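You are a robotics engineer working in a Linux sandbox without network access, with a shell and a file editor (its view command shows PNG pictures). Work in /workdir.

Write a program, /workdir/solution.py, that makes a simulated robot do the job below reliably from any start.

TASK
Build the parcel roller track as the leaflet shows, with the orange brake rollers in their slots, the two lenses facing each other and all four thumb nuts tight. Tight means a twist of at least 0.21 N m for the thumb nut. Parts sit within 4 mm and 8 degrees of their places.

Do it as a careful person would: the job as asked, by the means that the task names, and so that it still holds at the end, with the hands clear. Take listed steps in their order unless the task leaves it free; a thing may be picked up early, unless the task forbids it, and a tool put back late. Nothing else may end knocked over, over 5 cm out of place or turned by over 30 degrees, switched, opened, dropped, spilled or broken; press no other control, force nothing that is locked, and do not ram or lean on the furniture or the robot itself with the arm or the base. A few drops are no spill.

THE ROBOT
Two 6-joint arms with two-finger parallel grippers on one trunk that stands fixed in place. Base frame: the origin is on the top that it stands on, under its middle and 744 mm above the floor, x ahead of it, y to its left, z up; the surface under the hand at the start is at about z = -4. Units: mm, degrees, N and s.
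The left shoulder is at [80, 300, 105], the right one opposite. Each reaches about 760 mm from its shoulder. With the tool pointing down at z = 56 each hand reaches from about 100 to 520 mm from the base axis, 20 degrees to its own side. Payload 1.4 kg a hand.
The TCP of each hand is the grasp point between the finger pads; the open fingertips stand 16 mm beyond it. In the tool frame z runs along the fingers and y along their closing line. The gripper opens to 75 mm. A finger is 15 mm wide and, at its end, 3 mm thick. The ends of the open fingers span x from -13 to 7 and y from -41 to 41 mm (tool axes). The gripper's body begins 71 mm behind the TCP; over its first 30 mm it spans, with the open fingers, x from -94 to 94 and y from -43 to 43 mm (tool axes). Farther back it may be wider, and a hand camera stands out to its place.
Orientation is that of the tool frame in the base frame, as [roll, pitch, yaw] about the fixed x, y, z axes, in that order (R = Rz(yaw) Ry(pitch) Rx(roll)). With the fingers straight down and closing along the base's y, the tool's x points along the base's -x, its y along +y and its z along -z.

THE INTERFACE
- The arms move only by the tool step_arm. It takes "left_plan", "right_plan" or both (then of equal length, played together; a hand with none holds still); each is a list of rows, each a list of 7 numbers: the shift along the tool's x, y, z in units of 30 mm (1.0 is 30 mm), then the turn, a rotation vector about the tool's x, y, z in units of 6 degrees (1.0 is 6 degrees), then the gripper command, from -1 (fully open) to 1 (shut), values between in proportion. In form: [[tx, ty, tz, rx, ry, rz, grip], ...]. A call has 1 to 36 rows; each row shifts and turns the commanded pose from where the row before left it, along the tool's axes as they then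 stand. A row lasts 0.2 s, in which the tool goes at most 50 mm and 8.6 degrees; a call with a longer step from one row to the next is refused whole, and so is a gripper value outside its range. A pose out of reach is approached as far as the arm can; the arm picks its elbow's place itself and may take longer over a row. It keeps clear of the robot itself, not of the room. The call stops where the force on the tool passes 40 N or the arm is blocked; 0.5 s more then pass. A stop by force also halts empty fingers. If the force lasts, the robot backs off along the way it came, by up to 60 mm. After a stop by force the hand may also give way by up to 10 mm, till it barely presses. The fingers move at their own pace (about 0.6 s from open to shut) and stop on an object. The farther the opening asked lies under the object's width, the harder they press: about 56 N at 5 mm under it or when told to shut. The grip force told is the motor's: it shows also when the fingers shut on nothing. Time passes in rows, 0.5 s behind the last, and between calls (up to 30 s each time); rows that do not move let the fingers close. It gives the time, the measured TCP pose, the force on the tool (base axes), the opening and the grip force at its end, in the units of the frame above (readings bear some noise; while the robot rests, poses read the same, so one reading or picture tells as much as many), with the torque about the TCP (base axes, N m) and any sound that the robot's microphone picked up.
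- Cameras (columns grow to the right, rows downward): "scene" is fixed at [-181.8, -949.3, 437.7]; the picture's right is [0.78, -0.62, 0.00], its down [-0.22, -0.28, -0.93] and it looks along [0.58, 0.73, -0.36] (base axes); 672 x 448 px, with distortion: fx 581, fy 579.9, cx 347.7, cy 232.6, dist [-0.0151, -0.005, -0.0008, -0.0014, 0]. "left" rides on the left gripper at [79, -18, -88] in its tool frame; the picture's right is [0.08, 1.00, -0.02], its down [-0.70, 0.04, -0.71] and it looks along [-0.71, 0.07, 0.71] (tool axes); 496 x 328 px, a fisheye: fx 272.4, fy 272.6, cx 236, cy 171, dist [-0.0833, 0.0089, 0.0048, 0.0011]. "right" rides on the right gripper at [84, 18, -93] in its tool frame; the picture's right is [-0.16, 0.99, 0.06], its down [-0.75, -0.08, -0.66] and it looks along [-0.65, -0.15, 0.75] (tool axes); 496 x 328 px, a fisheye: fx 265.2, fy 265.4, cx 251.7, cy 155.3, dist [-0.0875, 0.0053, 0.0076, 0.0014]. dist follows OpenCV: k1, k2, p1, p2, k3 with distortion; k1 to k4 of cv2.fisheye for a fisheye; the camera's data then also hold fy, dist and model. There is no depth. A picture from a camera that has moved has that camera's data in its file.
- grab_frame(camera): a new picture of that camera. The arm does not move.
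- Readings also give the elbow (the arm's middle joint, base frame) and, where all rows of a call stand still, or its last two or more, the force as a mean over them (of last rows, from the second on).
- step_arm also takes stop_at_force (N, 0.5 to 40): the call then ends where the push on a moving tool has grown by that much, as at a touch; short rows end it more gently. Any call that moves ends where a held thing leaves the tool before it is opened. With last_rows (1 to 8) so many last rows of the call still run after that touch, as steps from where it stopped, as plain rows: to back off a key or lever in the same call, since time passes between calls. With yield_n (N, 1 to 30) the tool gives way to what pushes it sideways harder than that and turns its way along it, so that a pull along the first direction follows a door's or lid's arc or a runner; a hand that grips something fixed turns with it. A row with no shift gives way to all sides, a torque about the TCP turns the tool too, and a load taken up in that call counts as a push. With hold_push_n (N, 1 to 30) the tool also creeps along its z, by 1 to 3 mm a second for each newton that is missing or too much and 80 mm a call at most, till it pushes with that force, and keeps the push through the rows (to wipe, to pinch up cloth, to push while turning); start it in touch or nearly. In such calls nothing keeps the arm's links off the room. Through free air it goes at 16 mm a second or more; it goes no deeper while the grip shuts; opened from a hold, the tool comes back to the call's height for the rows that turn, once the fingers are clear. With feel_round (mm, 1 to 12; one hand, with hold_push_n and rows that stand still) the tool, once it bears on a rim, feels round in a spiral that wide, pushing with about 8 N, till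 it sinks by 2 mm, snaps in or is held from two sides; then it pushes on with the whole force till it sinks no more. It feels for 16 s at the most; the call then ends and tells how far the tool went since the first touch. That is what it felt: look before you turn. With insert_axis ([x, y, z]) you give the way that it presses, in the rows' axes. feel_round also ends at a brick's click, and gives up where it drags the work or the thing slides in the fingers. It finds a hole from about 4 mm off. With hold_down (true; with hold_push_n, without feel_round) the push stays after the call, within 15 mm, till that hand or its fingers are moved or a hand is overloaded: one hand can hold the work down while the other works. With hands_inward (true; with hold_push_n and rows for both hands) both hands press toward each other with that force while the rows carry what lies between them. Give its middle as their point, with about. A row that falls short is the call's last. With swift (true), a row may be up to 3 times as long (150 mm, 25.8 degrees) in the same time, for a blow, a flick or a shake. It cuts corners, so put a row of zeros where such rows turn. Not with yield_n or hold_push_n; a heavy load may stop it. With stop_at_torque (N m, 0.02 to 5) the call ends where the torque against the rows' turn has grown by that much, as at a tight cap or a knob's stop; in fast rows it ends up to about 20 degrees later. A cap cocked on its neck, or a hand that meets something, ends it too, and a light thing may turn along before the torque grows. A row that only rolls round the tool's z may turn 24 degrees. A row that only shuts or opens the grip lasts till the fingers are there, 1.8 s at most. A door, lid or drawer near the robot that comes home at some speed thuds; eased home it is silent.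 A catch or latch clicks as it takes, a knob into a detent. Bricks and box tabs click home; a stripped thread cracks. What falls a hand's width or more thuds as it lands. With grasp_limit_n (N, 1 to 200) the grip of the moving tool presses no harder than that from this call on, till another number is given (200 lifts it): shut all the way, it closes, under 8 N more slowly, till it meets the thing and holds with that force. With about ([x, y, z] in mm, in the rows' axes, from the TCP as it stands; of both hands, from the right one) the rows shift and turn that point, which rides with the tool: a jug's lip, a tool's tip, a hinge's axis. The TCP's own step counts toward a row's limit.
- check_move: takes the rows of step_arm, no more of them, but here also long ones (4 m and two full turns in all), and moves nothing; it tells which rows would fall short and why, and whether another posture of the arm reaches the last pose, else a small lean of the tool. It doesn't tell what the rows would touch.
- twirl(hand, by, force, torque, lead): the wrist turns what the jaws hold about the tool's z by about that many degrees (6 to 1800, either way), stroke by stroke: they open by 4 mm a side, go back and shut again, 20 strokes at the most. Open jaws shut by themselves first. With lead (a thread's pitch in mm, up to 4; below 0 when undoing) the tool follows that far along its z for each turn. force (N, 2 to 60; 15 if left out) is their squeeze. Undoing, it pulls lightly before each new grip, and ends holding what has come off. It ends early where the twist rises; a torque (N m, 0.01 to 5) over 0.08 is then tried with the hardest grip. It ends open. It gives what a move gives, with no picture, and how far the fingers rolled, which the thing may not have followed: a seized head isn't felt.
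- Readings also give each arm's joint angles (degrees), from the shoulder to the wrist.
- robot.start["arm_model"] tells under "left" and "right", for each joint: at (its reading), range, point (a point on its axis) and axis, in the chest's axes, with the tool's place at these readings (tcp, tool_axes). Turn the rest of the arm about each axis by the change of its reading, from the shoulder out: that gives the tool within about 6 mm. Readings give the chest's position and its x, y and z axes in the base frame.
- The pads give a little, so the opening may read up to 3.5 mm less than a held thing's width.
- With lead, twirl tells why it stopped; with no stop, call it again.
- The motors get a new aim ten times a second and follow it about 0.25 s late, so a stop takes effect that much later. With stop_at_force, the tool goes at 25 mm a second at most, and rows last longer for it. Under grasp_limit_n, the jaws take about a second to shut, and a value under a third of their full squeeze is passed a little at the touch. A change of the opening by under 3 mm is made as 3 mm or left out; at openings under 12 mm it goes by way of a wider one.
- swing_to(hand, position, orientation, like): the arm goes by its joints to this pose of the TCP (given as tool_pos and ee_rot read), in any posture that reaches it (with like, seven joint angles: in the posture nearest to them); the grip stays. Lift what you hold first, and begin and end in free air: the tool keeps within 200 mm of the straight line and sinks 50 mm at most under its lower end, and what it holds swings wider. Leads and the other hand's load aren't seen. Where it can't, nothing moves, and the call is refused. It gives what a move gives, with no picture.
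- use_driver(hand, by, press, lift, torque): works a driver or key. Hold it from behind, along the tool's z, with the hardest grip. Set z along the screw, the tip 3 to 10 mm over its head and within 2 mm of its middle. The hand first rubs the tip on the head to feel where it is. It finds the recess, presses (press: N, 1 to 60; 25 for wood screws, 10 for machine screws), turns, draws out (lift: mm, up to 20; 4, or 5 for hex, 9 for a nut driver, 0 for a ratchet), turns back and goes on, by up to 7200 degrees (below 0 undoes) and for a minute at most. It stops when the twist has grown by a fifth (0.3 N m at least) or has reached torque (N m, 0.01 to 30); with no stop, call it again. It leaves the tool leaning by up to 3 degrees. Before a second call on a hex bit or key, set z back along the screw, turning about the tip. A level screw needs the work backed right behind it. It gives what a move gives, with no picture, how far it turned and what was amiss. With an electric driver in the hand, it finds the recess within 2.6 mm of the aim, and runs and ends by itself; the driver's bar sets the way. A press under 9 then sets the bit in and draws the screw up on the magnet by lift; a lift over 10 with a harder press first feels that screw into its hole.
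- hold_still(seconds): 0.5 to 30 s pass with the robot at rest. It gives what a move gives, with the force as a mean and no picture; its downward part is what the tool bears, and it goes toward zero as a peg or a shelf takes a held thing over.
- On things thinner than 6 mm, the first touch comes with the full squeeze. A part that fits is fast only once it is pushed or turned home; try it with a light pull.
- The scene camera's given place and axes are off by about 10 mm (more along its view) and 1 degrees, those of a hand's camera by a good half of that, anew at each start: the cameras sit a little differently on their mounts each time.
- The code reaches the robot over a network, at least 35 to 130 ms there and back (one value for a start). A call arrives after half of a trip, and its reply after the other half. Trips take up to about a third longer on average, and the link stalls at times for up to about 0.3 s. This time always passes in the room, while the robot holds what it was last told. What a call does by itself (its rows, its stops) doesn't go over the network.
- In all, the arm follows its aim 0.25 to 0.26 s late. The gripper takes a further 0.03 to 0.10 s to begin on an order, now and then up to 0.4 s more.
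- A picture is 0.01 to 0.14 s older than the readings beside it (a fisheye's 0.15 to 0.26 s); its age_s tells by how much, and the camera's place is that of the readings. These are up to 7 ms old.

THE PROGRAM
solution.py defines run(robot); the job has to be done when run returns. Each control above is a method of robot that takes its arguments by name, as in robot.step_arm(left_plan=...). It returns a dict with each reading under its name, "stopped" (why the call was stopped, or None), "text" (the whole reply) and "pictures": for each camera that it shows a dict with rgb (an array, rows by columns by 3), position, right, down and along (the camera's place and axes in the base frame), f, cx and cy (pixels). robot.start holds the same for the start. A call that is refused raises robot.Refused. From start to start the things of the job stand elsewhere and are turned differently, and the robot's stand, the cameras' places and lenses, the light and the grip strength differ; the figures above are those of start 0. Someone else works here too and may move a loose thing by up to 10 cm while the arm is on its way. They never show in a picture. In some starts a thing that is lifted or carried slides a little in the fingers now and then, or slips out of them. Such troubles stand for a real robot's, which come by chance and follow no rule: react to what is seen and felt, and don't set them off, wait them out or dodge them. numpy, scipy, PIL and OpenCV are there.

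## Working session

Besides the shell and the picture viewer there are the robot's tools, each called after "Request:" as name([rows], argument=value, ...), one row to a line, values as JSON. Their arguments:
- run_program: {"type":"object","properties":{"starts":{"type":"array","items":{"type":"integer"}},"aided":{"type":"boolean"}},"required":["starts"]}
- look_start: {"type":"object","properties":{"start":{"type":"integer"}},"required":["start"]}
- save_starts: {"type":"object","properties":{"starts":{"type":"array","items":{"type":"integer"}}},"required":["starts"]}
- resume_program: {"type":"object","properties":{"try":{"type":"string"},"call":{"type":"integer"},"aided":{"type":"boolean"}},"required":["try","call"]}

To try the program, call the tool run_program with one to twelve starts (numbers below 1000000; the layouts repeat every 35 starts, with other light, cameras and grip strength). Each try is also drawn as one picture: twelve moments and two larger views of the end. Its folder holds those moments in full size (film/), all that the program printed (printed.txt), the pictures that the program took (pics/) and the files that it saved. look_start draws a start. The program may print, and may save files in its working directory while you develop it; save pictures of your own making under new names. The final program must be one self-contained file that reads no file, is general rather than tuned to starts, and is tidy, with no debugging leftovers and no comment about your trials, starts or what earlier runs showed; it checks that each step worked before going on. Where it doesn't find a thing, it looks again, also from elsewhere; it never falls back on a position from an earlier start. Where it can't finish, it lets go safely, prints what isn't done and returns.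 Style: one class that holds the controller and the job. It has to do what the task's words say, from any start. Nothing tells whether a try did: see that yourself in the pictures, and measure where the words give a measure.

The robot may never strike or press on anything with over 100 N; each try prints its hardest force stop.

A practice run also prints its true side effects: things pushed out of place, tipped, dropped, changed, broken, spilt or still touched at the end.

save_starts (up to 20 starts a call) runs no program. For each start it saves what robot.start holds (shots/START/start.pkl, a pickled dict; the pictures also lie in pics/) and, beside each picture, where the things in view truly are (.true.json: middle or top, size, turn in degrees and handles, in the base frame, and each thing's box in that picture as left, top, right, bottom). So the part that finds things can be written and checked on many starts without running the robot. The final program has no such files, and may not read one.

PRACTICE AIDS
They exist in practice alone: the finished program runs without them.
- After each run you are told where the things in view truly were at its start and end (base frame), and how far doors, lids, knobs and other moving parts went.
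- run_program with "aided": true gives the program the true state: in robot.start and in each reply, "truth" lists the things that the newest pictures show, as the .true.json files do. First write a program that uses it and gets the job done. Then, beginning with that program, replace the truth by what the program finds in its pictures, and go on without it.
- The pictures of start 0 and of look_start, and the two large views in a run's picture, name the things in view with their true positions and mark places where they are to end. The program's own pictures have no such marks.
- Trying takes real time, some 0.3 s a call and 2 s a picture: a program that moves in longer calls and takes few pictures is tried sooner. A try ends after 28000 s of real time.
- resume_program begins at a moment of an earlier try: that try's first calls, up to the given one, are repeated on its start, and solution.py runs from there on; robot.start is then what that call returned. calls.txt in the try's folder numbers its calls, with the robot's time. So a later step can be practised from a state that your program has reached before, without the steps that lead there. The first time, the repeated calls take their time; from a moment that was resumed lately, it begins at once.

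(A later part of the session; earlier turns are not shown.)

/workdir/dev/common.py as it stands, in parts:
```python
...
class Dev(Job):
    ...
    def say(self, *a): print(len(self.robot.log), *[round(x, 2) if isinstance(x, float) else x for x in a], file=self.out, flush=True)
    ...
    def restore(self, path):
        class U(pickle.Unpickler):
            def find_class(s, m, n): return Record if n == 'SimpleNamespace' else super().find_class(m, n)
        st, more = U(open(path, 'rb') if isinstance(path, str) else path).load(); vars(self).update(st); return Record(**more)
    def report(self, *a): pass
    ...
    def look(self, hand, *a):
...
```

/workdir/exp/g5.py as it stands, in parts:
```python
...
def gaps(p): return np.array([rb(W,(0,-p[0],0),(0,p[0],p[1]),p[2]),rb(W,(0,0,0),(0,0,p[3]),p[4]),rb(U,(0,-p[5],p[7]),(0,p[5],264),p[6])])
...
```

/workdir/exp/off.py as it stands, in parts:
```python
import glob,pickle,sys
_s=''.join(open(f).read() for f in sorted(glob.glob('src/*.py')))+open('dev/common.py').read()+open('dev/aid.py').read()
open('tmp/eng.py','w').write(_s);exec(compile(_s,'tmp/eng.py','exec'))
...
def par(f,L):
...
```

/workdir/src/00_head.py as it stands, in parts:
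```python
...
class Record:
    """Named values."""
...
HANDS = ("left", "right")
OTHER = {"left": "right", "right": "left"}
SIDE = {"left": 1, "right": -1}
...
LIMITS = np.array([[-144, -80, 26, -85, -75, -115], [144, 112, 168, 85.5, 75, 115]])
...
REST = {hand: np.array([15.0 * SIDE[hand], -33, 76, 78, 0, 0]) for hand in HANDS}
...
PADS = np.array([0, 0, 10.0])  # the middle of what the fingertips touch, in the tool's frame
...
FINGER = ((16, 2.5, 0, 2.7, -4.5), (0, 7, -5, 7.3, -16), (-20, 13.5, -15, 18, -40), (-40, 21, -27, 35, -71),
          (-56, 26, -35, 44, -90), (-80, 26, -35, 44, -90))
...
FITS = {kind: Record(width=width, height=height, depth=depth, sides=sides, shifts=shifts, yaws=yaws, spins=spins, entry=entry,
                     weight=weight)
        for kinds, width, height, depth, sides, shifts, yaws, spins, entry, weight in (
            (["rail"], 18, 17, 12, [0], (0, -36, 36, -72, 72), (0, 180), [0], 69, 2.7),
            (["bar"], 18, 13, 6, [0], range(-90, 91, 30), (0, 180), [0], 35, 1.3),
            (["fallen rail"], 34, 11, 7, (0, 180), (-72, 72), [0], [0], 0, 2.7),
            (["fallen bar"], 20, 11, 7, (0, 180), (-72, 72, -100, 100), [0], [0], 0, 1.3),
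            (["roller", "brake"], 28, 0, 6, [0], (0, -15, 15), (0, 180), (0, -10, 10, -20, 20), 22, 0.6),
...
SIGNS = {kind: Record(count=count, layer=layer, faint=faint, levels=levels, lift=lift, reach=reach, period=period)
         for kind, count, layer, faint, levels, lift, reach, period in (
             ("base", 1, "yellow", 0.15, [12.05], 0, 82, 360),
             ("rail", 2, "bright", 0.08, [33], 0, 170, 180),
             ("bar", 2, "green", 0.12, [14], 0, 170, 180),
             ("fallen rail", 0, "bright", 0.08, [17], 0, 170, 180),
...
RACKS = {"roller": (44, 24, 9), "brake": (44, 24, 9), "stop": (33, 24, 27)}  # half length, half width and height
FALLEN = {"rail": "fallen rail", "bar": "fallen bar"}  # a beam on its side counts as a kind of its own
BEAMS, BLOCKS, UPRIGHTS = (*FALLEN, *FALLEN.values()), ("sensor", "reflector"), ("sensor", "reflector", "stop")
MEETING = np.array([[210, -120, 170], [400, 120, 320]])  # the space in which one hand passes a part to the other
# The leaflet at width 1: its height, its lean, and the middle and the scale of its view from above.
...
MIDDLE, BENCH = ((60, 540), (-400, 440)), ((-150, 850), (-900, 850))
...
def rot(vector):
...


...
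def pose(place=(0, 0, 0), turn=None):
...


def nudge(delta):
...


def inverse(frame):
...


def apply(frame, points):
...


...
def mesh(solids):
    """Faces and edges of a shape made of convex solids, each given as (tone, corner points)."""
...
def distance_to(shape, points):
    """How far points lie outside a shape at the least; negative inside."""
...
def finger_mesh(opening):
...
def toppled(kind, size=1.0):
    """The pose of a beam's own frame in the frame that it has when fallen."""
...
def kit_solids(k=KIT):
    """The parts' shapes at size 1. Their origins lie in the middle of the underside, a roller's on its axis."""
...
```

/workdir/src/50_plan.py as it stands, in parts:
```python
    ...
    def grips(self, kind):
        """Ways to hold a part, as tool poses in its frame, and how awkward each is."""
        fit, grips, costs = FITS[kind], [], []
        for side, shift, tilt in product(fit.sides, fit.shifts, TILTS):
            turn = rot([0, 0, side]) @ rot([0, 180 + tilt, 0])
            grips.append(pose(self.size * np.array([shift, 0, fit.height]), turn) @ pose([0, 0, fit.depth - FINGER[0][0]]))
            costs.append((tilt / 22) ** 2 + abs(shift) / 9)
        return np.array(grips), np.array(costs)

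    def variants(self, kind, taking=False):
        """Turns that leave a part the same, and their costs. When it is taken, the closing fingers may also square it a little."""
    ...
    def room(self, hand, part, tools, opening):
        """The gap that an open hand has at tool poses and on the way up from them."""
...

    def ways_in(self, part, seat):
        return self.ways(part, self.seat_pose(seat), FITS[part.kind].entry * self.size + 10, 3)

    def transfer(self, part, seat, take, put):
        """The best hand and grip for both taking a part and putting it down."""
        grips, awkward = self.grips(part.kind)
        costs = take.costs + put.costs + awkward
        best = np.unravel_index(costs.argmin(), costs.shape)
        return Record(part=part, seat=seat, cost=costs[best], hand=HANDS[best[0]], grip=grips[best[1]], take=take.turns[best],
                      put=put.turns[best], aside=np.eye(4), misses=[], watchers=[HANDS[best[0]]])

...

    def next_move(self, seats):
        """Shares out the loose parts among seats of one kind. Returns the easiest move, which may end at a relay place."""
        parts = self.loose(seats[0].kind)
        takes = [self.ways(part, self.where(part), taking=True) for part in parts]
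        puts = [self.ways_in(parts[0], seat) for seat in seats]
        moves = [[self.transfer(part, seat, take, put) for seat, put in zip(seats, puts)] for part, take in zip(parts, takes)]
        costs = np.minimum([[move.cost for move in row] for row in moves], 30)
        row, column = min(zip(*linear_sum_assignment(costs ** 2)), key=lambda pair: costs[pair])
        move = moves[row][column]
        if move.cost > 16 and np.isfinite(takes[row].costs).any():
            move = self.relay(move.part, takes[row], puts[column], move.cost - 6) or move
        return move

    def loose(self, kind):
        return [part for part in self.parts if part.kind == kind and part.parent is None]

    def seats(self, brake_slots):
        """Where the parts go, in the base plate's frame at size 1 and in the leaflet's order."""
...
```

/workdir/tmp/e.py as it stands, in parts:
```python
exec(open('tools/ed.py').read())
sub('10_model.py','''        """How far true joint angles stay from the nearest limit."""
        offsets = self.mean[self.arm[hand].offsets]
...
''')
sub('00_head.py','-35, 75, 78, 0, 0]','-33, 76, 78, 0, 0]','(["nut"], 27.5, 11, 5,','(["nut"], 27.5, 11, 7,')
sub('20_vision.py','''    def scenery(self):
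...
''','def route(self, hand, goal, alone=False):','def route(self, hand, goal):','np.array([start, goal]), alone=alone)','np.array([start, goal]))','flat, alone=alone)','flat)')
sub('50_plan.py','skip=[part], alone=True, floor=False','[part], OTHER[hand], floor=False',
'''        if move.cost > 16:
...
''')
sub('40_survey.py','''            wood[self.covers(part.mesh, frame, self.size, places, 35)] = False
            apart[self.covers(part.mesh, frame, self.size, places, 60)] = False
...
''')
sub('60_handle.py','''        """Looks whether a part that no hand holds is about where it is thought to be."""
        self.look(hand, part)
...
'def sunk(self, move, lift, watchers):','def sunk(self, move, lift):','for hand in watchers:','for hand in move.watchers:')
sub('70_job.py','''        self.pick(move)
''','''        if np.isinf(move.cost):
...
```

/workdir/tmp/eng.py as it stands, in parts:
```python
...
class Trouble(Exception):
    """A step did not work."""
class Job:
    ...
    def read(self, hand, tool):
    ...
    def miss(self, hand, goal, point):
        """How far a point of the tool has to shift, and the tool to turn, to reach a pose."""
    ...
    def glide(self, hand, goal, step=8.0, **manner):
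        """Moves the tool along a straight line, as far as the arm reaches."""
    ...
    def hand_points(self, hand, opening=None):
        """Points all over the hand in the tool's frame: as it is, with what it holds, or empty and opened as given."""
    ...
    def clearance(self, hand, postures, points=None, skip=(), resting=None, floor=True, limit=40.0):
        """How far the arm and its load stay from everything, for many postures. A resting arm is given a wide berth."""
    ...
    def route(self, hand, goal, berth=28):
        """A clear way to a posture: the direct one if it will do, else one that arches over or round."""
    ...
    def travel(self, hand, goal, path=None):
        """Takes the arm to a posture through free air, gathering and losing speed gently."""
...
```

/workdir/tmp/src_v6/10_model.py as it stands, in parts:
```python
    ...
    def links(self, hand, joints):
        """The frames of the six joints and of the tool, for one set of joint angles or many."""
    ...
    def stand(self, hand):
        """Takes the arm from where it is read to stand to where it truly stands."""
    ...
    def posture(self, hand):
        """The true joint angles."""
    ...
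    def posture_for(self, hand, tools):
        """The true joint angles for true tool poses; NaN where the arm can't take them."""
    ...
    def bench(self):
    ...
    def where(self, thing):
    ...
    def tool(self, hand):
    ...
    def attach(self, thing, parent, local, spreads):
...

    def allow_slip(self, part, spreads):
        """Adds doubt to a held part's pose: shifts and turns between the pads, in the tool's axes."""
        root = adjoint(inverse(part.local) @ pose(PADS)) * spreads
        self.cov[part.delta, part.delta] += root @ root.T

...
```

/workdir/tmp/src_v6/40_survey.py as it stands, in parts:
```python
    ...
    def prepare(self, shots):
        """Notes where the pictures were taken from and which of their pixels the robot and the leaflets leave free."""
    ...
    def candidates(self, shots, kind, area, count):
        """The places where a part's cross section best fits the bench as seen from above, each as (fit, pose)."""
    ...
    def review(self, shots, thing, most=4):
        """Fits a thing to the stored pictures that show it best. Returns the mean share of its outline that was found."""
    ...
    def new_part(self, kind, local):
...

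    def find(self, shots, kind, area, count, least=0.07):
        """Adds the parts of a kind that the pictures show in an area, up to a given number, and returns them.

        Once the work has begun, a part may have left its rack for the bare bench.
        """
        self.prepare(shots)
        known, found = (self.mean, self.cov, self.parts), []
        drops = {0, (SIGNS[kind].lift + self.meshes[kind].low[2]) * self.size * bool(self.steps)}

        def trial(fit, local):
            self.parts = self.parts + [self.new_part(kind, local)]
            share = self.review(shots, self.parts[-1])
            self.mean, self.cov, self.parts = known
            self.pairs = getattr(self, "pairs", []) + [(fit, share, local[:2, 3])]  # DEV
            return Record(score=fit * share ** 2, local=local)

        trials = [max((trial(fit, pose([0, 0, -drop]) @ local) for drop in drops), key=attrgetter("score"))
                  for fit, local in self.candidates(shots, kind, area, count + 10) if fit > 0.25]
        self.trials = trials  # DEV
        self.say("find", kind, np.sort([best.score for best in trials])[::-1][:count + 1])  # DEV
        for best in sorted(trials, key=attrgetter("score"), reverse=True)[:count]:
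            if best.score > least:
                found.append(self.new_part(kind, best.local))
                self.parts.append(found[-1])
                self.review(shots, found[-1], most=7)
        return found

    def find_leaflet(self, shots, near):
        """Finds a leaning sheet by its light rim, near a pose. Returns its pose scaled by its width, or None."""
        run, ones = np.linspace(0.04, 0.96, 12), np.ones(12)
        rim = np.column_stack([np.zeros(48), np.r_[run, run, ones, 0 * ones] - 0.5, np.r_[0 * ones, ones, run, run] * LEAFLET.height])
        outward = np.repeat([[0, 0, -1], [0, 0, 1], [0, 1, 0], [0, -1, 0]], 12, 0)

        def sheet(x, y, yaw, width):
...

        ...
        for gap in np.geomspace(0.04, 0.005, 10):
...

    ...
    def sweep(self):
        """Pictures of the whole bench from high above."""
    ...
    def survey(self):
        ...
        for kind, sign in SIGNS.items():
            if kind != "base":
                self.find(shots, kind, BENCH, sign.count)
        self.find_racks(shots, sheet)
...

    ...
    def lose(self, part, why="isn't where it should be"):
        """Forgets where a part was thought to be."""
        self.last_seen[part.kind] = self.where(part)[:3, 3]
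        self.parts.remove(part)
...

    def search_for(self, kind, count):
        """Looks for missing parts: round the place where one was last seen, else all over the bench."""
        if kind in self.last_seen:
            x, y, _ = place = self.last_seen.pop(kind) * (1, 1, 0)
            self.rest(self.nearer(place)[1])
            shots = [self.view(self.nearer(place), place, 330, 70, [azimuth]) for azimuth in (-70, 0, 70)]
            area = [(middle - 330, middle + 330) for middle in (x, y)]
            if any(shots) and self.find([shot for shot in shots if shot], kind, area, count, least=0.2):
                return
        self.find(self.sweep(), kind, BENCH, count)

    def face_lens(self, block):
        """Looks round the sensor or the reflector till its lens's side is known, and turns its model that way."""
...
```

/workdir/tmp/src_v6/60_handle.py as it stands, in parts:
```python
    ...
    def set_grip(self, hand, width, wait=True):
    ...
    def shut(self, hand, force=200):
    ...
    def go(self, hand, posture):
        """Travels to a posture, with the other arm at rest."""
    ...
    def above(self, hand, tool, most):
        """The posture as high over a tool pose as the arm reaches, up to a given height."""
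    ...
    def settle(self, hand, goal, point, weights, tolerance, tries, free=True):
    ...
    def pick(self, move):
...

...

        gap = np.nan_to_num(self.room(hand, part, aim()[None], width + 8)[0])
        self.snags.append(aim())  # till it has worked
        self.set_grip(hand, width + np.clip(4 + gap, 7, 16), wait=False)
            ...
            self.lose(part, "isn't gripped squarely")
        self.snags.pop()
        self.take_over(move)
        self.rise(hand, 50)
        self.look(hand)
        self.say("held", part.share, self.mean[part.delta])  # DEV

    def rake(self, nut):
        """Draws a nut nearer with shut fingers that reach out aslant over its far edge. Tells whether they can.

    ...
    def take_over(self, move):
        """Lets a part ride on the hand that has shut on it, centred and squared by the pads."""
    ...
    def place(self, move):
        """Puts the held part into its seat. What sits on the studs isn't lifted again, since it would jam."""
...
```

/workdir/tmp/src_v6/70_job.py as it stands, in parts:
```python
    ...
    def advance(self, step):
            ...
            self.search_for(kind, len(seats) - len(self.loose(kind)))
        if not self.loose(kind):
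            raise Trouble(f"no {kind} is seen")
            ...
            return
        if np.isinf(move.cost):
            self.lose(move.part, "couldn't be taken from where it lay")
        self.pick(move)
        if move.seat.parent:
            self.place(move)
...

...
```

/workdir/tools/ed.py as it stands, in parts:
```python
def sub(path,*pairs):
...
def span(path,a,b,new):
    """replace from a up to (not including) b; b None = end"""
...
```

```bash
cd /workdir; python3 - <<'E'
exec(open('tools/ed.py').read())
span('40_survey.py','''    def find(self, shots''','''    def find_leaflet(self''','''    def find(self, shots, kinds, area, count, least=0.07):
        """Adds the parts of some kinds that the pictures show in an area, up to a given number, and returns them.

        Once the work has begun, a part may have left its rack for the bare bench. A fallen beam may face either way.
        """
        self.prepare(shots)
        known, trials, found = (self.mean, self.cov, self.parts), [], []

        def trial(kind, fit, local):
            self.parts = self.parts + [self.new_part(kind, local)]
            share = self.review(shots, self.parts[-1])
            self.mean, self.cov, self.parts = known
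            return Record(score=fit * share ** 2, kind=kind, local=local)

        for kind in kinds:
            drops = {0, (SIGNS[kind].lift + self.meshes[kind].low[2]) * self.size * bool(self.steps and kind in RACKS)}
            lies = [pose([0, 0, -drop], rot([0, 0, yaw])) for drop in drops for yaw in {0, 180 * (kind in FALLEN.values())}]
            trials += [max((trial(kind, fit, local @ lie) for lie in lies), key=attrgetter("score"))
                       for fit, local in self.candidates(shots, kind, area, count + 10) if fit > 0.25]
        self.trials = trials  # DEV
        self.say("find", [(best.kind, round(float(best.score), 2)) for best in sorted(trials, key=attrgetter("score"))[::-1][:count + 1]])  # DEV
        for best in sorted(trials, key=attrgetter("score"), reverse=True)[:count]:
            if best.score > least:
                found.append(self.new_part(best.kind, best.local))
                self.parts.append(found[-1])
                self.review(shots, found[-1], most=7)
        return found

''')
sub('40_survey.py','''            if kind != "base":
                self.find(shots, kind, BENCH, sign.count)''','''            if kind != "base" and sign.count:
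                self.find(shots, [kind], BENCH, sign.count)''',
'''        self.last_seen[part.kind] =''','''        self.last_seen[part.kind.removeprefix("fallen ")] =''',
'''        """Looks for missing parts: round the place where one was last seen, else all over the bench."""
''','''        """Looks for missing parts: round the place where one was last seen, else all over the bench.

        A fallen rail is told by its outline, a fallen bar only by its width between the fingers.
        """
        kinds = [kind, FALLEN[kind]] if kind == "rail" else [kind]
''',
'''if shot], kind, area''','''if shot], kinds, area''','''self.find(self.sweep(), kind, BENCH''','''self.find(self.sweep(), kinds, BENCH''')
sub('10_model.py','''    def allow_slip(self''','''    def recast(self, beam, kind):
        """Counts an upright beam as a fallen one, or the other way round, just as it lies."""
        change = toppled(kind, self.size) if kind in FALLEN else inverse(toppled(beam.kind, self.size))
        beam.kind, beam.mesh = kind, self.meshes[kind]
        self.attach(beam, beam.parent, beam.local @ nudge(self.mean[beam.delta]) @ change, [3, 3, 3, 1, 1, 1])

    def allow_slip(self''')
sub('50_plan.py','''    def transfer(self''','''    def ways_from(self, hand):
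        """The same for the other hand's taking a part out of this one, and for each grip the posture to offer it in."""
        arm, taker = self.arm[hand], OTHER[hand]
        turns, (grips, _) = self.variants(arm.held.kind)[0], self.grips(arm.held.kind)
        reaches = inverse(self.tool(hand)) @ self.where(arm.held) @ turns[:, None] @ grips
        postures = self.random.uniform(*0.85 * LIMITS, (40000, 6))
        frames = self.stand(hand) @ np.array(self.links(hand, postures)[3::3])
        fit = np.flatnonzero(((frames[1, :, :3, 3] > MEETING[0]) & (frames[1, :, :3, 3] < MEETING[1])).all(1)
                             & (SIDE[hand] * frames[0, :, 1, 3] > 80))
        fit = fit[self.clearance(hand, postures[fit], resting=taker) > 35]
        ways = Record(costs=np.full((2, len(grips)), np.inf), turns=np.zeros((2, len(grips), 4, 4)), postures={})
        for turn, grip in np.ndindex(reaches.shape[:2]):
            points = apply(reaches[turn, grip], self.hand_points(taker, 2 * FITS[arm.held.kind].width))
            gap = min(distance_to(body.mesh, points).min() for body in (arm.fingers, arm.hull[6], arm.hull[7]))
            tools = frames[1, fit] @ reaches[turn, grip] @ np.array([[pose()], [pose([0, 0, -70])]])
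            leeway = np.nan_to_num(self.leeway(taker, self.posture_for(taker, tools))).min(0)
            costs = 9 * np.exp(-leeway / 6) + 2 * np.square(tools[0, :, 2, 2] - frames[1, fit, 2, 2]) + 30 * np.exp(-gap / 15)
            choice = (HANDS.index(taker), grip)
            if gap > 20 and leeway.max(initial=0) > 4 and costs.min() < ways.costs[choice]:
                ways.costs[choice], ways.turns[choice], ways.postures[choice] = costs.min(), turns[turn], postures[fit[costs.argmin()]]
                self.gaps = getattr(self, "gaps", {}) | {choice: (gap, leeway[costs.argmin()], len(fit))}  # DEV
        return ways

    def transfer(self''',
'''grip=grips[best[1]], take=take.turns[best],
                      put=put.turns[best],''','''grip=grips[best[1]], choice=best,
                      take=take.turns[best], put=put.turns[best],''',
'''    def next_move(self, seats):
        """Shares out the loose parts among seats of one kind. Returns the easiest move, which may end at a relay place."""
        parts = self.loose(seats[0].kind)
        takes = [self.ways(part, self.where(part), taking=True) for part in parts]
''','''    def next_move(self, parts, takes, seats):
        """Shares out parts among their seats, given the ways to take them. Returns the easiest move, which may end at a relay place."""
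''',
'''if part.kind == kind and part.parent is None]''','''if part.kind in (kind, FALLEN.get(kind)) and part.parent is None]''')
sub('60_handle.py','''        gap = np.nan_to_num(self.room(hand, part, aim()[None], width + 8)[0])
''','''        if np.isinf(move.cost):
            self.lose(part, "can't be taken from where it lies")
        gap = np.nan_to_num(self.room(hand, part, aim()[None], width + 8)[0])
''',
'''        self.snags.pop()
''','''        self.snags.pop()
        if part.kind == "bar" and arm.width > width + 0.35:
            part.kind, part.mesh = FALLEN["bar"], self.meshes[FALLEN["bar"]]
            raise Trouble("the bar lies on its side")
''',
'''    def rake(self''','''    def stand_up(self, beam, seats):
        """Lifts a fallen beam and passes it to the other hand, which takes it by its sides. Returns that hand's move."""
        take, kind = self.ways(beam, self.where(beam), taking=True), seats[0].kind
        self.pick(self.transfer(beam, None, take, take))
        giver, taker = beam.parent, OTHER[beam.parent]
        self.recast(beam, kind)
        try:
            ways = self.ways_from(giver)
            move = self.next_move([beam], [ways], seats)
            if np.isinf(move.cost):
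                raise Trouble(f"the {kind} can't be passed on")
            self.say("== pass", kind, move.hand, move.cost, move.grip[:3, 2], move.grip[:3, 3], self.gaps[move.choice], ways.postures[move.choice], bool(move.seat.parent))  # DEV
            self.go(giver, ways.postures[move.choice])
            self.receive(move)
        finally:
            if self.arm[giver].held:
                self.recast(beam, FALLEN[kind])
            idle = taker if self.arm[giver].held else giver
            self.set_grip(idle, self.arm[idle].width + 18)
            self.glide(idle, self.tool(idle) @ pose([0, 0, -70]))
        return move

    def receive(self, move):
        """Takes a beam out of the other hand."""
        hand, beam = move.hand, move.part
        width = FITS[beam.kind].width * self.size

        def aim(back):
            return self.where(beam) @ move.take @ move.grip @ pose([0, 0, -back])

        start = self.above(hand, aim(70), 0)
        self.say("meet", start, self.clearance(hand, start[None]))  # DEV
        if self.clearance(hand, start[None])[0] < 20:
            raise Trouble("the arms are in each other's way")
        self.set_grip(hand, 2 * width, wait=False)
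        self.travel(hand, start)
        for back in (60, 40):
            self.glide(hand, aim(back))
            self.look(hand, beam)
            self.say("offered", beam.share, self.mean[beam.delta])  # DEV
        if not beam.share:
            raise Trouble(f"the {beam.kind} isn't seen in the other hand")
        self.glide(hand, aim(0), step=5, free=False)
        self.look(hand, beam)
        self.settle(hand, aim(0), PADS, np.array([1, 1, 1, 0.3, 0.3, 0.3]), 1.3, tries=4)
        self.say("at grip", beam.share, self.mean[beam.delta], self.miss(hand, aim(0), PADS))  # DEV
        self.shut(hand)
        self.say("width", self.arm[hand].width, width)  # DEV
        if abs(self.arm[hand].width - width) > 3 or np.linalg.norm(self.miss(hand, aim(0), PADS)[:3]) > 5:
            raise Trouble(f"the {beam.kind} isn't gripped squarely")
        self.arm[OTHER[hand]].held = None
        self.take_over(move)

    def rake(self''')
span('70_job.py','''        if not self.loose(kind):''','''        if move.seat.parent:''','''        if not (parts := self.loose(kind)):
            raise Trouble(f"no {kind} is seen")
        if kind in BLOCKS:
            self.face_lens(parts[0])
        if upright := [part for part in parts if part.kind == kind]:
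            move = self.next_move(upright, [self.ways_off(part) for part in upright], seats)
            self.say("==", kind, move.hand, move.cost, move.grip[:3, 2], move.grip[:3, 3], self.where(move.part)[:2, 3], "to", move.seat.local[:2, 3], bool(move.seat.parent), "t", self.reply["t"])  # DEV
            if kind == "nut" and self.ways_off(move.part).costs.min() > 8 and self.rake(move.part):
                return
            self.pick(move)
        else:
            move = self.stand_up(parts[0], seats)
''')
sub('50_plan.py','''    def ways_in(self''','''    def ways_off(self, part):
        return self.ways(part, self.where(part), taking=True)

    def ways_in(self''')
sub('60_handle.py','self.ways(beam, self.where(beam), taking=True)','self.ways_off(beam)')
sub('dev/common.py','''vars(self).update(st); return''','''vars(self).update(st); self.meshes = {k: mesh(v) for k, v in kit_solids().items()}; return''')
E
cat > exp/h1.py <<'E'
exec(open('exp/off.py').read())
def load(p):
    j=Dev.__new__(Dev);j.notes=[];j.out=sys.stdout;j.robot=Record(log=[]);j.restore(p);j.reply={'t':0};return j
def one(p):
    out=[]
    for flip in (0,180):
        j=load(p);kind=p.split('_')[-1][:-4];seats=[s for s in sum(j.steps,[]) if s.kind==kind and not s.done];b=j.loose(kind)[0]
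        b.kind=FALLEN[kind];b.mesh=j.meshes[b.kind];j.attach(b,None,b.local@nudge(j.mean[b.delta])@pose(turn=rot([0,0,flip])),np.ones(6))
        take=j.ways_off(b);m=j.transfer(b,None,take,take)
        if np.isinf(m.cost): out.append(f'{p[5:]} {flip} NO TAKE');continue
        h=m.hand;T=j.where(b)@m.take@m.grip;j.arm[h].joints=j.arm[h].joints+j.posture_for(h,T)-j.posture(h);j.arm[OTHER[h]].joints=REST[OTHER[h]]
        j.take_over(m);j.arm[h].width=FITS[b.kind].width*j.size;j.arm[h].fingers.mesh=finger_mesh(round(j.arm[h].width));j.arm[h].joints=j.arm[h].joints+j.above(h,T,50)-j.posture(h)
        j.recast(b,kind);t=time.time();w=j.ways_from(h);mv=j.next_move([b],[w],seats)
        if np.isinf(mv.cost): out.append(f'{p[5:]} {flip} {h} NO PASS {np.isfinite(w.costs).sum()}');continue
        q=w.postures[mv.choice];r1=j.route(h,q) is not None;j.arm[h].joints=j.arm[h].joints+q-j.posture(h);s=j.above(mv.hand,j.where(b)@mv.take@mv.grip@pose([0,0,-70]),0)
        out.append(f'{p[14:17]} {kind} {flip} {h} {m.cost:.1f} x{m.grip[0,3]:.0f} t{m.grip[0,2]:.1f}| {mv.cost:.1f} {bool(mv.seat.parent)} x{mv.grip[0,3]:.0f} t{mv.grip[0,2]:.1f} {np.round(j.gaps[mv.choice])} cl {j.clearance(mv.hand,s[None])[0]:.0f} route {r1} {j.route(mv.hand,s) is not None} z {j.tool(h)[2,2]:.1f} x {j.where(b)[2,0]:.1f} {time.time()-t:.0f}s')
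    return '\n'.join(out)
if __name__=='__main__' and 'h1' in sys.argv[0]:
    L=['runs/037_start162/cp_0505_bar.pkl']+[sorted(glob.glob(d+f'/cp_*_{k}.pkl'))[1] for d in sorted(glob.glob('runs/037_*'))[:int(sys.argv[1])] for k in ('rail','bar')]
    print('\n'.join(par(one,L)))
E
OMP_NUM_THREADS=1 python3 exp/h1.py 6
```

```text
162 bar 0 right 19.7 x-102 t0.0| 12.7 True x-4 t0.4 [ 21.  15. 157.] cl 40 route True True z -0.3 x -0.3 1s
162 bar 180 right 19.7 x102 t-0.0| 6.7 True x-0 t0.0 [ 31.  60. 157.] cl 40 route True True z -0.3 x -0.9 1s
146 rail 0 right 8.7 x-68 t0.0| 17.8 True x-70 t0.6 [ 36.  25. 160.] cl 27 route True True z -0.5 x -0.2 8s
146 rail 180 right 8.7 x68 t-0.0| 11.9 True x33 t0.1 [ 28.  52. 160.] cl 40 route True True z -0.3 x -0.9 1s
146 bar 0 left 9.0 x-67 t-0.1| 17.0 True x28 t0.0 [ 20.  38. 178.] cl 40 route True True z -0.4 x 0.9 11s
146 bar 180 left 9.0 x67 t0.1| 22.2 True x-61 t0.5 [ 20.  38. 178.] cl 40 route True True z -0.6 x 0.2 11s
147 rail 0 right 8.7 x-73 t0.0| 16.9 True x-75 t0.5 [ 36.  29. 158.] cl 29 route True True z -0.8 x -0.1 9s
147 rail 180 right 8.7 x73 t-0.0| 10.3 True x36 t0.0 [ 29.  50. 158.] cl 40 route True True z -0.2 x -0.9 0s
147 bar 0 right 9.5 x71 t0.2| 16.7 True x94 t-0.3 [ 53.  32. 161.] cl 40 route True True z -0.2 x -1.0 11s
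147 bar 180 right 9.5 x-71 t-0.2| 19.8 True x-98 t0.7 [ 47.  19. 161.] cl 33 route True True z -0.7 x 0.2 11s
148 rail 0 right 8.7 x-76 t0.0| 16.5 True x-77 t0.4 [ 36.   9. 156.] cl 32 route True True z -0.7 x -0.2 2s
148 rail 180 right 8.7 x76 t-0.0| 14.7 True x-77 t0.4 [ 36.  24. 155.] cl 32 route True True z -0.7 x -0.5 1s
148 bar 0 left 9.3 x75 t0.1| 18.3 True x-38 t0.7 [ 20.  30. 134.] cl 35 route True True z -0.4 x 0.1 11s
148 bar 180 left 9.3 x-75 t-0.1| 14.4 True x32 t0.0 [ 23.  45. 134.] cl 40 route True True z -0.4 x 0.9 1s
149 rail 0 right 8.7 x-73 t0.0| 21.6 True x-74 t0.3 [ 26.   5. 137.] cl 36 route True True z -0.6 x -0.2 4s
149 rail 180 right 8.7 x73 t-0.0| 10.3 True x36 t0.0 [ 29.  39. 137.] cl 40 route True True z -0.4 x -0.8 1s
149 bar 0 left 8.7 x73 t-0.0| 12.2 True x-4 t0.4 [ 21.  26. 157.] cl 40 route True True z -0.7 x 0.3 1s
149 bar 180 left 8.7 x-73 t0.0| 12.3 True x-4 t0.4 [ 21.  22. 157.] cl 40 route True True z -0.8 x 0.5 1s
151 rail 0 right 9.4 x-74 t0.2| 10.2 True x-2 t0.4 [ 26.  20. 163.] cl 33 route True True z -0.7 x -0.4 1s
151 rail 180 right 9.4 x74 t-0.2| 9.3 True x-1 t0.2 [ 24.  44. 163.] cl 38 route True True z -0.1 x -0.9 1s
151 bar 0 right 8.8 x72 t-0.0| 13.4 True x-4 t0.4 [ 21.  11. 146.] cl 40 route True True z -0.5 x -0.8 1s
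151 bar 180 right 8.8 x-72 t0.0| 12.4 True x-4 t0.4 [ 21.  21. 146.] cl 40 route True True z -0.7 x -0.3 1s
152 rail 0 left 8.8 x72 t-0.0| 16.4 True x-74 t0.5 [ 36.  17. 171.] cl 29 route True True z -0.4 x 0.4 6s
152 rail 180 left 8.8 x-72 t0.0| 11.4 True x38 t-0.4 [ 33.  39. 171.] cl 34 route True True z -0.3 x 0.9 1s
152 bar 0 left 8.9 x73 t-0.0| 11.7 True x-4 t0.4 [ 21.  38. 146.] cl 40 route True True z -0.6 x 0.3 1s
152 bar 180 left 8.9 x-73 t0.0| 11.1 True x35 t-0.5 [ 36.  36. 146.] cl 40 route True True z 0.1 x 0.8 1s
```

```bash
cd /workdir; cat > exp/h2.py <<'E'
exec(open('exp/h1.py').read())
def one(a):
    kind,h,side,shift=a
    j=load(sorted(glob.glob(f'runs/037_start149/cp_*_{kind}.pkl'))[1]);b=j.loose(kind)[0];b.kind=FALLEN[kind];b.mesh=j.meshes[b.kind]
    g=pose(j.size*np.array([shift,0,11]),rot([0,0,side])@rot([0,180,0]))@pose([0,0,-9]);j.attach(b,h,inverse(g),np.ones(6));A=j.arm[h];A.held=b;A.width=FITS[b.kind].width*j.size;A.fingers.mesh=finger_mesh(round(A.width))
    j.recast(b,kind);w=j.ways_from(h);G,aw=j.grips(kind);t=HANDS.index(OTHER[h]);s=f'{a} centre at tool x {inverse(g)[0,3]:.0f}: '
    for n in np.flatnonzero(aw<3)[::2]: s+=f"t{G[n,0,2]:.1f} {w.costs[t,n]:.0f} {np.round(j.gaps.get((t,n),(0,0))[:2]).astype(int)} "
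    return s
print('\n'.join(par(one,[(k,'left',s,x*f) for k,x in (('rail',72),('rail',108),('bar',100)) for s in (0,180) for f in (1,-1)])))
E
OMP_NUM_THREADS=1 python3 exp/h2.py
```

```text
('rail', 'left', 0, 72) centre at tool x 73: t0.6 4 [32 35] t0.4 4 [30 25] t0.2 6 [32  8] t0.0 6 [38  5] t-0.2 6 [41  5] t-0.4 4 [39 11] t-0.6 2 [44 17] 
('rail', 'left', 0, -72) centre at tool x -73: t0.6 inf [0 0] t0.4 inf [0 0] t0.2 inf [0 0] t0.0 inf [0 0] t-0.2 inf [0 0] t-0.4 inf [0 0] t-0.6 inf [0 0] 
('rail', 'left', 180, 72) centre at tool x -73: t0.6 inf [0 0] t0.4 inf [0 0] t0.2 inf [0 0] t0.0 inf [0 0] t-0.2 inf [0 0] t-0.4 inf [0 0] t-0.6 inf [0 0] 
('rail', 'left', 180, -72) centre at tool x 73: t0.6 inf [0 0] t0.4 inf [0 0] t0.2 5 [27 32] t0.0 3 [44 13] t-0.2 inf [0 0] t-0.4 inf [0 0] t-0.6 6 [40  6] 
('rail', 'left', 0, 108) centre at tool x 109: t0.6 1 [49 41] t0.4 3 [38 26] t0.2 4 [37 11] t0.0 5 [48  5] t-0.2 6 [53  4] t-0.4 4 [54  8] t-0.6 3 [57  9] 
('rail', 'left', 0, -108) centre at tool x -109: t0.6 inf [0 0] t0.4 inf [0 0] t0.2 4 [29 43] t0.0 4 [29 43] t-0.2 4 [29 41] t-0.4 3 [33 34] t-0.6 3 [38 27] 
('rail', 'left', 180, 108) centre at tool x -109: t0.6 8 [21 20] t0.4 inf [0 0] t0.2 inf [0 0] t0.0 inf [0 0] t-0.2 inf [0 0] t-0.4 inf [0 0] t-0.6 4 [38 13] 
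('rail', 'left', 180, -108) centre at tool x 109: t0.6 inf [0 0] t0.4 inf [0 0] t0.2 3 [33 31] t0.0 inf [0 0] t-0.2 inf [0 0] t-0.4 inf [0 0] t-0.6 inf [0 0] 
('bar', 'left', 0, 100) centre at tool x 101: t0.6 1 [47 41] t0.4 2 [42 19] t0.2 2 [42 21] t0.0 2 [44 19] t-0.2 2 [50 12] t-0.4 4 [53  7] t-0.6 2 [55 10] 
('bar', 'left', 0, -100) centre at tool x -101: t0.6 8 [20 52] t0.4 8 [21 49] t0.2 6 [24 50] t0.0 4 [31 39] t-0.2 4 [31 45] t-0.4 3 [33 44] t-0.6 3 [36 41] 
('bar', 'left', 180, 100) centre at tool x -101: t0.6 9 [20 19] t0.4 8 [21 24] t0.2 inf [0 0] t0.0 inf [0 0] t-0.2 inf [0 0] t-0.4 inf [0 0] t-0.6 7 [36  5] 
('bar', 'left', 180, -100) centre at tool x 101: t0.6 inf [0 0] t0.4 inf [0 0] t0.2 2 [43 27] t0.0 3 [53 10] t-0.2 inf [0 0] t-0.4 inf [0 0] t-0.6 inf [0 0] 
```

```bash
cd /workdir; python3 - <<'E'
exec(open('tools/ed.py').read())
sub('00_head.py','(0, 180), (-72, 72), [0]','(0, 180), (72, -108), [0]','(-72, 72, -100, 100)','(80, -110)','[[210, -120, 170], [400, 120, 320]]','[[190, -130, 140], [420, 130, 300]]')
sub('50_plan.py','''            turn = rot([0, 0, side]) @ rot([0, 180 + tilt, 0])
            grips.append(pose(self.size * np.array([shift, 0, fit.height]), turn) @ pose([0, 0, fit.depth - FINGER[0][0]]))
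''','''            pads = pose(turn=rot([0, 0, side])) @ pose(self.size * np.array([shift, 0, fit.height]), rot([0, 180 + tilt, 0]))
            grips.append(pads @ pose([0, 0, fit.depth - FINGER[0][0]]))
''','(40000, 6)','(60000, 6)')
E
OMP_NUM_THREADS=1 python3 exp/h1.py 3; python3 build.py full runs/037_start162/cp_0505_bar.pkl; cat dev/part.py
```

```text
162 bar 0 right 16.7 x-113 t0.1| 8.0 True x-3 t0.3 [ 29.  22. 264.] cl 40 route True True z -0.5 x -0.3 1s
162 bar 180 right 16.7 x113 t-0.1| 5.0 True x-0 t0.0 [ 40.  60. 264.] cl 40 route True True z -0.3 x -0.9 1s
146 rail 0 right 8.7 x-68 t-0.0| 6.9 True x-0 t0.0 [ 37.  15. 183.] cl -31 route True True z -0.6 x -0.4 1s
146 rail 180 right 8.7 x68 t0.0| 8.6 True x-0 t0.0 [ 35.   9. 183.] cl 40 route True True z -0.7 x -0.3 1s
146 bar 0 left 10.1 x74 t0.1| 6.9 True x-3 t0.3 [ 34.  42. 177.] cl 40 route True True z -0.7 x -0.1 1s
146 bar 180 left 10.1 x-74 t-0.1| 5.2 True x-1 t0.1 [ 47.  16. 177.] cl 40 route True True z -0.4 x 0.8 1s
147 rail 0 right 8.8 x-73 t-0.0| 5.0 True x0 t-0.1 [ 39.  25. 147.] cl 30 route True True z -0.4 x -0.3 1s
147 rail 180 right 8.8 x73 t0.0| 10.5 True x-1 t0.2 [ 26.   9. 148.] cl 38 route True True z -0.8 x -0.0 1s
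147 bar 0 right 11.0 x-81 t-0.0| 4.4 True x-0 t0.0 [ 43.  25. 141.] cl -56 route True True z -0.6 x -0.5 1s
147 bar 180 right 11.0 x81 t0.0| 4.7 True x-1 t0.1 [ 43.  24. 141.] cl 40 route True True z -0.8 x -0.2 1s
148 rail 0 right 8.7 x-76 t-0.0| 6.9 True x-1 t0.3 [ 34.  19. 119.] cl -10 route True True z -0.5 x -0.5 1s
148 rail 180 right 8.7 x76 t0.0| 10.6 True x-3 t0.7 [ 46.   9. 119.] cl -29 route True False z -0.6 x -0.7 1s
148 bar 0 left 10.7 x-82 t-0.2| 7.3 True x-3 t0.3 [ 30.  20. 152.] cl 40 route True True z -0.6 x 0.0 1s
148 bar 180 left 10.7 x82 t0.2| 6.2 True x1 t-0.1 [ 30.  28. 153.] cl 17 route True True z -0.6 x 0.2 1s
class Enough(Exception): pass
def main(j):
    if 'CP' in globals(): j.restore(CP)
    t=time.time();adv=j.advance
    def advance(step):
        if step[0].kind in UNTIL or j.reply.get('t',0)>TMAX: raise Enough
        adv(step)
    Dev.advance=lambda s,step:advance(step)
    try: j.build()
    except Enough: pass
    j.finish();j.checkpoint('end');j.say('real',time.time()-t,'cpu',time.process_time())
```

```bash
cd /workdir; python3 - <<'E'
exec(open('tools/ed.py').read())
span('50_plan.py','''    def ways_from(self''','''    def ways_off(self''' if open('src/50_plan.py').read().index('def ways_off')>open('src/50_plan.py').read().index('def ways_from') else '    def transfer(self','''    def forearm(self, hand, postures):
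        """Points from the elbow to the hand, for many postures."""
        joints = np.array(self.links(hand, postures)[2:5])[..., :3, 3]
        return np.concatenate(np.linspace(joints[:-1], joints[1:], 4))

    def ways_from(self, hand):
        """The ways in which the other hand can take a part out of this one, each with the posture to offer it in."""
        arm, taker = self.arm[hand], OTHER[hand]
        turns, grips = self.variants(arm.held.kind)[0], self.grips(arm.held.kind)[0]
        reaches = inverse(self.tool(hand)) @ self.where(arm.held) @ turns[:, None] @ grips
        points = self.hand_points(taker, 2 * FITS[arm.held.kind].width)
        offers = self.random.uniform(*0.85 * LIMITS, (60000, 6))
        tools = self.stand(hand) @ self.links(hand, offers)[-1]
        fit = np.flatnonzero((np.clip(tools[:, :3, 3], *MEETING) == tools[:, :3, 3]).all(1))
        fit = fit[self.clearance(hand, offers[fit], resting=taker) > 35]
        offers, tools, forearm = offers[fit], tools[fit], self.forearm(hand, offers[fit])
        ways = Record(costs=np.full((2, len(grips)), np.inf), turns=np.zeros((2, len(grips), 4, 4)), postures={})
        for turn, grip in np.ndindex(reaches.shape[:2]):
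            reach, choice = reaches[turn, grip], (HANDS.index(taker), grip)
            gap = min(distance_to(body.mesh, apply(reach, points)).min() for body in (arm.fingers, arm.hull[6], arm.hull[7]))
            postures = self.posture_for(taker, np.concatenate([tools @ reach @ pose([0, 0, back]) for back in (0, -70)]))
            elbow_room = np.linalg.norm(self.forearm(taker, postures)[:, None] - np.hstack([forearm] * 2), axis=3).min((0, 1))
            leeway = np.nan_to_num(np.minimum(self.leeway(taker, postures), (elbow_room - 140) / 3)).reshape(2, -1).min(0)
            costs = 9 * np.exp(-np.maximum(leeway, 0) / 6) + 2 * ((tools @ reach - tools)[:, 2, 2]) ** 2 + 30 * np.exp(-gap / 15)
            costs[(leeway < 4) | (gap < 20)] = np.inf
            if costs.min() < ways.costs[choice]:
                ways.costs[choice], ways.turns[choice], ways.postures[choice] = costs.min(), turns[turn], offers[costs.argmin()]
                self.gaps = getattr(self, "gaps", {}) | {choice: (gap, leeway[costs.argmin()], len(fit))}  # DEV
        return ways

''')
E
OMP_NUM_THREADS=1 python3 exp/h1.py 12 | awk '{print}' | cut -c1-125 | sed 's/route True True//' | awk '/NO|False/ || / cl (-|[0-9] |1[0-9] |2[0-9] )/ || NR%5==1'; python3 build.py full runs/037_start162/cp_0505_bar.pkl
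```

```text
162 bar 0 right 16.7 x-113 t0.1| 8.0 True x-3 t0.3 [ 29.  22. 362.] cl 40  z -0.5 x -0.3 1s
146 rail 0 right 8.7 x-68 t-0.0| 6.2 True x-0 t0.0 [ 37.  32. 253.] cl -27  z -0.7 x -0.1 1s
146 bar 180 left 10.1 x-74 t-0.1| 5.2 True x-1 t0.1 [ 47.  16. 237.] cl 40  z -0.4 x 0.8 1s
147 bar 0 right 11.0 x-81 t-0.0| 4.4 True x-0 t0.0 [ 43.  25. 205.] cl -56  z -0.6 x -0.5 1s
148 rail 0 right 8.7 x-76 t-0.0| 6.6 True x-1 t0.3 [ 34.  21. 167.] cl 0  z -0.7 x -0.5 1s
148 rail 180 right 8.7 x76 t0.0| 10.6 True x-3 t0.7 [ 46.   9. 167.] cl -29 route True False z -0.6 x -0.7 1s
148 bar 180 left 10.7 x82 t0.2| 6.2 True x1 t-0.1 [ 30.  28. 196.] cl 17  z -0.6 x 0.2 1s
149 rail 180 right 8.7 x73 t0.0| 6.9 True x-0 t0.0 [ 38.   8. 154.] cl 40  z -0.7 x -0.6 1s
149 bar 0 left 9.6 x81 t0.0| 4.7 True x-1 t0.1 [ 42.  29. 180.] cl -41  z -0.6 x 0.3 1s
151 bar 0 right 9.7 x80 t0.0| 9.5 True x-4 t0.4 [ 27.  36. 188.] cl 40  z -0.7 x -0.1 1s
152 rail 180 left 9.0 x72 t0.1| 8.2 True x-1 t0.3 [ 29.  34. 233.] cl 26  z -0.6 x 0.0 1s
152 bar 180 left 10.2 x-79 t-0.2| 6.4 True x-2 t0.2 [ 35.  17. 229.] cl 40  z -0.8 x 0.3 2s
157 rail 0 left 9.7 x79 t-0.2| 6.5 True x-2 t0.5 [ 41.  31. 147.] cl 28  z -0.4 x 0.4 1s
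157 rail 180 left 9.7 x-79 t0.2| 9.2 True x-3 t0.7 [ 50.  11. 147.] cl 20 route True False z -0.7 x 0.5 1s
157 bar 0 right 12.4 x-86 t-0.0| 3.8 True x-0 t0.0 [ 45.  22. 177.] cl -22  z -0.6 x -0.6 1s
158 rail 0 left 9.2 x-75 t-0.2| 14.2 True x-41 t0.7 [ 38.  11. 232.] cl 17  z -0.5 x 0.9 1s
158 rail 180 left 9.2 x75 t0.2| 13.7 True x-41 t0.7 [ 34.  41. 232.] cl 17  z -0.4 x 0.3 1s
160 bar 0 right 9.9 x-78 t0.1| 4.2 True x1 t-0.1 [ 52.  17. 213.] cl -58  z -0.8 x -0.4 1s
161 rail 0 right 8.8 x-76 t-0.0| 3.7 True x-0 t0.0 [ 41.  29. 184.] cl -43  z -0.8 x -0.4 1s
161 bar 0 right 10.4 x-85 t-0.0| 4.1 True x-1 t0.1 [ 46.  28. 169.] cl 16  z -0.7 x -0.3 1s
161 bar 180 right 10.4 x85 t0.0| 8.5 True x-2 t0.2 [ 35.   8. 169.] cl 40  z -0.8 x -0.4 1s
162 bar 0 left 12.4 x81 t0.0| 4.3 True x-0 t0.0 [ 46.  22. 206.] cl -46  z -0.5 x 0.4 1s
```

```bash
cd /workdir; python3 - <<'E'
exec(open('tools/ed.py').read())
s=open('src/50_plan.py').read()
span('50_plan.py','''    def forearm(self''','''    def ways_off(self''' if s.index('def ways_off')>s.index('def ways_from') else '    def transfer(self','''    def ways_from(self, hand):
        """The ways in which the other hand can take a part out of this one, each with the posture to offer it in."""
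        arm, part, taker = self.arm[hand], self.arm[hand].held, OTHER[hand]
        turns, grips = self.variants(part.kind)[0], self.grips(part.kind)[0]
        hold, points = inverse(self.tool(hand)) @ self.where(part), self.hand_points(taker, 2 * FITS[part.kind].width)
        offers = self.random.uniform(*0.85 * LIMITS, (60000, 6))
        tools = self.stand(hand) @ self.links(hand, offers)[-1]
        fit = np.flatnonzero((np.clip(tools[:, :3, 3], *MEETING) == tools[:, :3, 3]).all(1))
        fit = fit[self.clearance(hand, offers[fit], resting=taker) > 35]
        offers, tools = offers[fit], tools[fit]
        ways = Record(costs=np.full((2, len(grips)), np.inf), turns=np.zeros((2, len(grips), 4, 4)), postures={})
        for turn, (number, grip) in product(turns, enumerate(grips)):
            reach, choice = hold @ turn @ grip, (HANDS.index(taker), number)
            gap = min(distance_to(body.mesh, apply(reach, points)).min() for body in (arm.fingers, arm.hull[6], arm.hull[7]))
            postures = self.posture_for(taker, np.array([tools @ reach @ pose([0, 0, -70]), tools @ reach]))
            leeway = self.leeway(taker, postures).min(0)
            costs = 9 * np.exp(-leeway / 6) + 2 * (tools @ reach - tools)[:, 2, 2] ** 2 + 30 * np.exp(-gap / 15)
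            best = np.argsort(costs)[:min(20, np.sum((leeway > 4) & (gap > 20)))]
            if len(best) and len(best := best[self.clearance(taker, postures[0, best], points, [part], hand) > 35]):
                if costs[best[0]] < ways.costs[choice]:
                    ways.costs[choice], ways.turns[choice], ways.postures[choice] = costs[best[0]], turn, offers[best[0]]
                    self.gaps = getattr(self, "gaps", {}) | {choice: (gap, leeway[best[0]], len(fit))}  # DEV
        return ways

''')
E
OMP_NUM_THREADS=1 python3 exp/h1.py 12 | cut -c1-125 | sed 's/route True True//' | awk '/NO|False/ || / cl (-|[0-9] |1[0-9] |2[0-9] )/ || NR%9==1'; python3 build.py full runs/037_start162/cp_0505_bar.pkl
```

```text
162 bar 0 right 16.7 x-113 t0.1| 8.0 True x-3 t0.3 [ 29.  22. 362.] cl 40  z -0.5 x -0.3 1s
147 bar 180 right 11.0 x81 t0.0| 4.7 True x-1 t0.1 [ 43.  24. 205.] cl 40  z -0.8 x -0.2 1s
148 rail 0 right 8.7 x-76 t-0.0| 7.1 True x-2 t0.5 [ 37.  35. 167.] cl 29  z -0.7 x 0.1 1s
148 rail 180 right 8.7 x76 t0.0| 11.4 True x-3 t0.7 [ 50.   5. 167.] cl 20 route True False z -0.5 x -0.9 1s
151 rail 0 left 9.5 x-69 t-0.3| 5.8 True x-0 t0.1 [ 34.  23. 228.] cl 40  z -0.8 x 0.1 1s
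153 rail 180 right 9.2 x-70 t-0.2| 8.7 True x-1 t0.3 [ 27.  33. 243.] cl 36  z -0.7 x -0.2 1s
157 rail 0 left 9.7 x79 t-0.2| 6.5 True x-2 t0.5 [ 41.  31. 147.] cl 28  z -0.4 x 0.4 1s
157 rail 180 left 9.7 x-79 t0.2| 9.4 True x-3 t0.7 [ 52.  11. 147.] cl 17 route True False z -0.7 x 0.5 1s
158 rail 0 left 9.2 x-75 t-0.2| 14.2 True x-41 t0.7 [ 38.  11. 232.] cl 17  z -0.5 x 0.9 1s
158 rail 180 left 9.2 x75 t0.2| 13.7 True x-41 t0.7 [ 34.  41. 232.] cl 17  z -0.4 x 0.3 1s
158 bar 0 right 10.6 x-89 t0.3| 4.8 True x-2 t0.2 [ 41.  29. 163.] cl 40  z -0.7 x -0.6 1s
161 bar 180 right 10.4 x85 t0.0| 8.5 True x-2 t0.2 [ 35.   8. 169.] cl 40  z -0.8 x -0.4 1s
```

```bash
cd /workdir; sed -i 's/if self.clearance(hand, start\[None\])\[0\] < 20:/if self.clearance(hand, start[None])[0] < 10:/' src/60_handle.py; echo "UNTIL=('nut',);TMAX=1800" > dev/u_nut.py; echo "UNTIL=('roller',);TMAX=1400" > dev/u_roller.py; python3 build.py part u_nut runs/037_start162/cp_0505_bar.pkl
```

```text
(no output)
```

Request:
resume_program(try="037_start162", call=505, aided=true)

```text
start 162: the program ran to its end; ended at 1052 s after 87 calls; force stops 0; side effects: none; picture: runs/039_start162/film.png
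truly, at the start (base frame, mm): track base middle [357.0, -29.0, 33.0], turned -95.0 degrees; slotted rail middle [497.0, 208.0, 9.0], turned -88.0 degrees; guide bar middle [554.0, 160.0, 2.0], turned -95.0 degrees; slotted rail middle [467.0, -300.0, 9.0], turned -94.0 degrees; guide bar middle [516.0, -274.0, 2.0], turned -96.0 degrees; roller middle [385.0, 391.0, 12.0], turned -97.0 degrees; roller middle [292.0, -450.0, 11.0], turned -86.0 degrees; roller middle [371.0, 274.0, 12.0], turned -97.0 degrees; roller middle [280.0, -273.0, 11.0], turned -86.0 degrees; brake roller middle [364.0, 215.0, 12.0], turned -97.0 degrees; roller middle [288.0, -391.0, 11.0], turned -86.0 degrees; brake roller middle [378.0, 332.0, 12.0], turned -97.0 degrees; roller middle [284.0, -332.0, 11.0], turned -86.0 degrees; end stop middle [194.0, -524.0, 36.0], turned 19.0 degrees; light sensor middle [188.0, 231.0, 17.0], turned -48.0 degrees; thumb nut middle [290.0, 494.0, -1.0], turned 15.0 degrees
truly, at the end (base frame, mm): track base middle [357.0, -29.0, 33.0], turned -95.0 degrees; slotted rail middle [286.0, -23.0, 22.0], turned 85.0 degrees; guide bar middle [426.0, -37.0, 49.0], turned -96.0 degrees; slotted rail middle [426.0, -36.0, 22.0], turned -95.0 degrees; guide bar middle [287.0, -22.0, 49.0], turned -95.0 degrees; roller middle [370.0, 98.0, 30.0], turned -95.0 degrees; roller middle [352.0, -84.0, 30.0], turned -95.0 degrees; roller middle [366.0, 61.0, 30.0], turned -96.0 degrees; roller middle [363.0, 25.0, 30.0], turned -95.0 degrees; brake roller middle [356.0, -48.0, 30.0], turned -95.0 degrees; roller middle [343.0, -158.0, 30.0], turned -95.0 degrees; brake roller middle [349.0, -121.0, 30.0], turned -95.0 degrees; roller middle [357.0, -11.0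, 30.0], turned -95.0 degrees; end stop middle [194.0, -524.0, 36.0], turned 19.0 degrees; light sensor middle [188.0, 231.0, 17.0], turned -48.0 degrees; thumb nut middle [290.0, 494.0, -1.0], turned 15.0 degrees
Mishap: the bar lies on its side
Not done: nut, nut, nut, nut, reflector, sensor, stop
```

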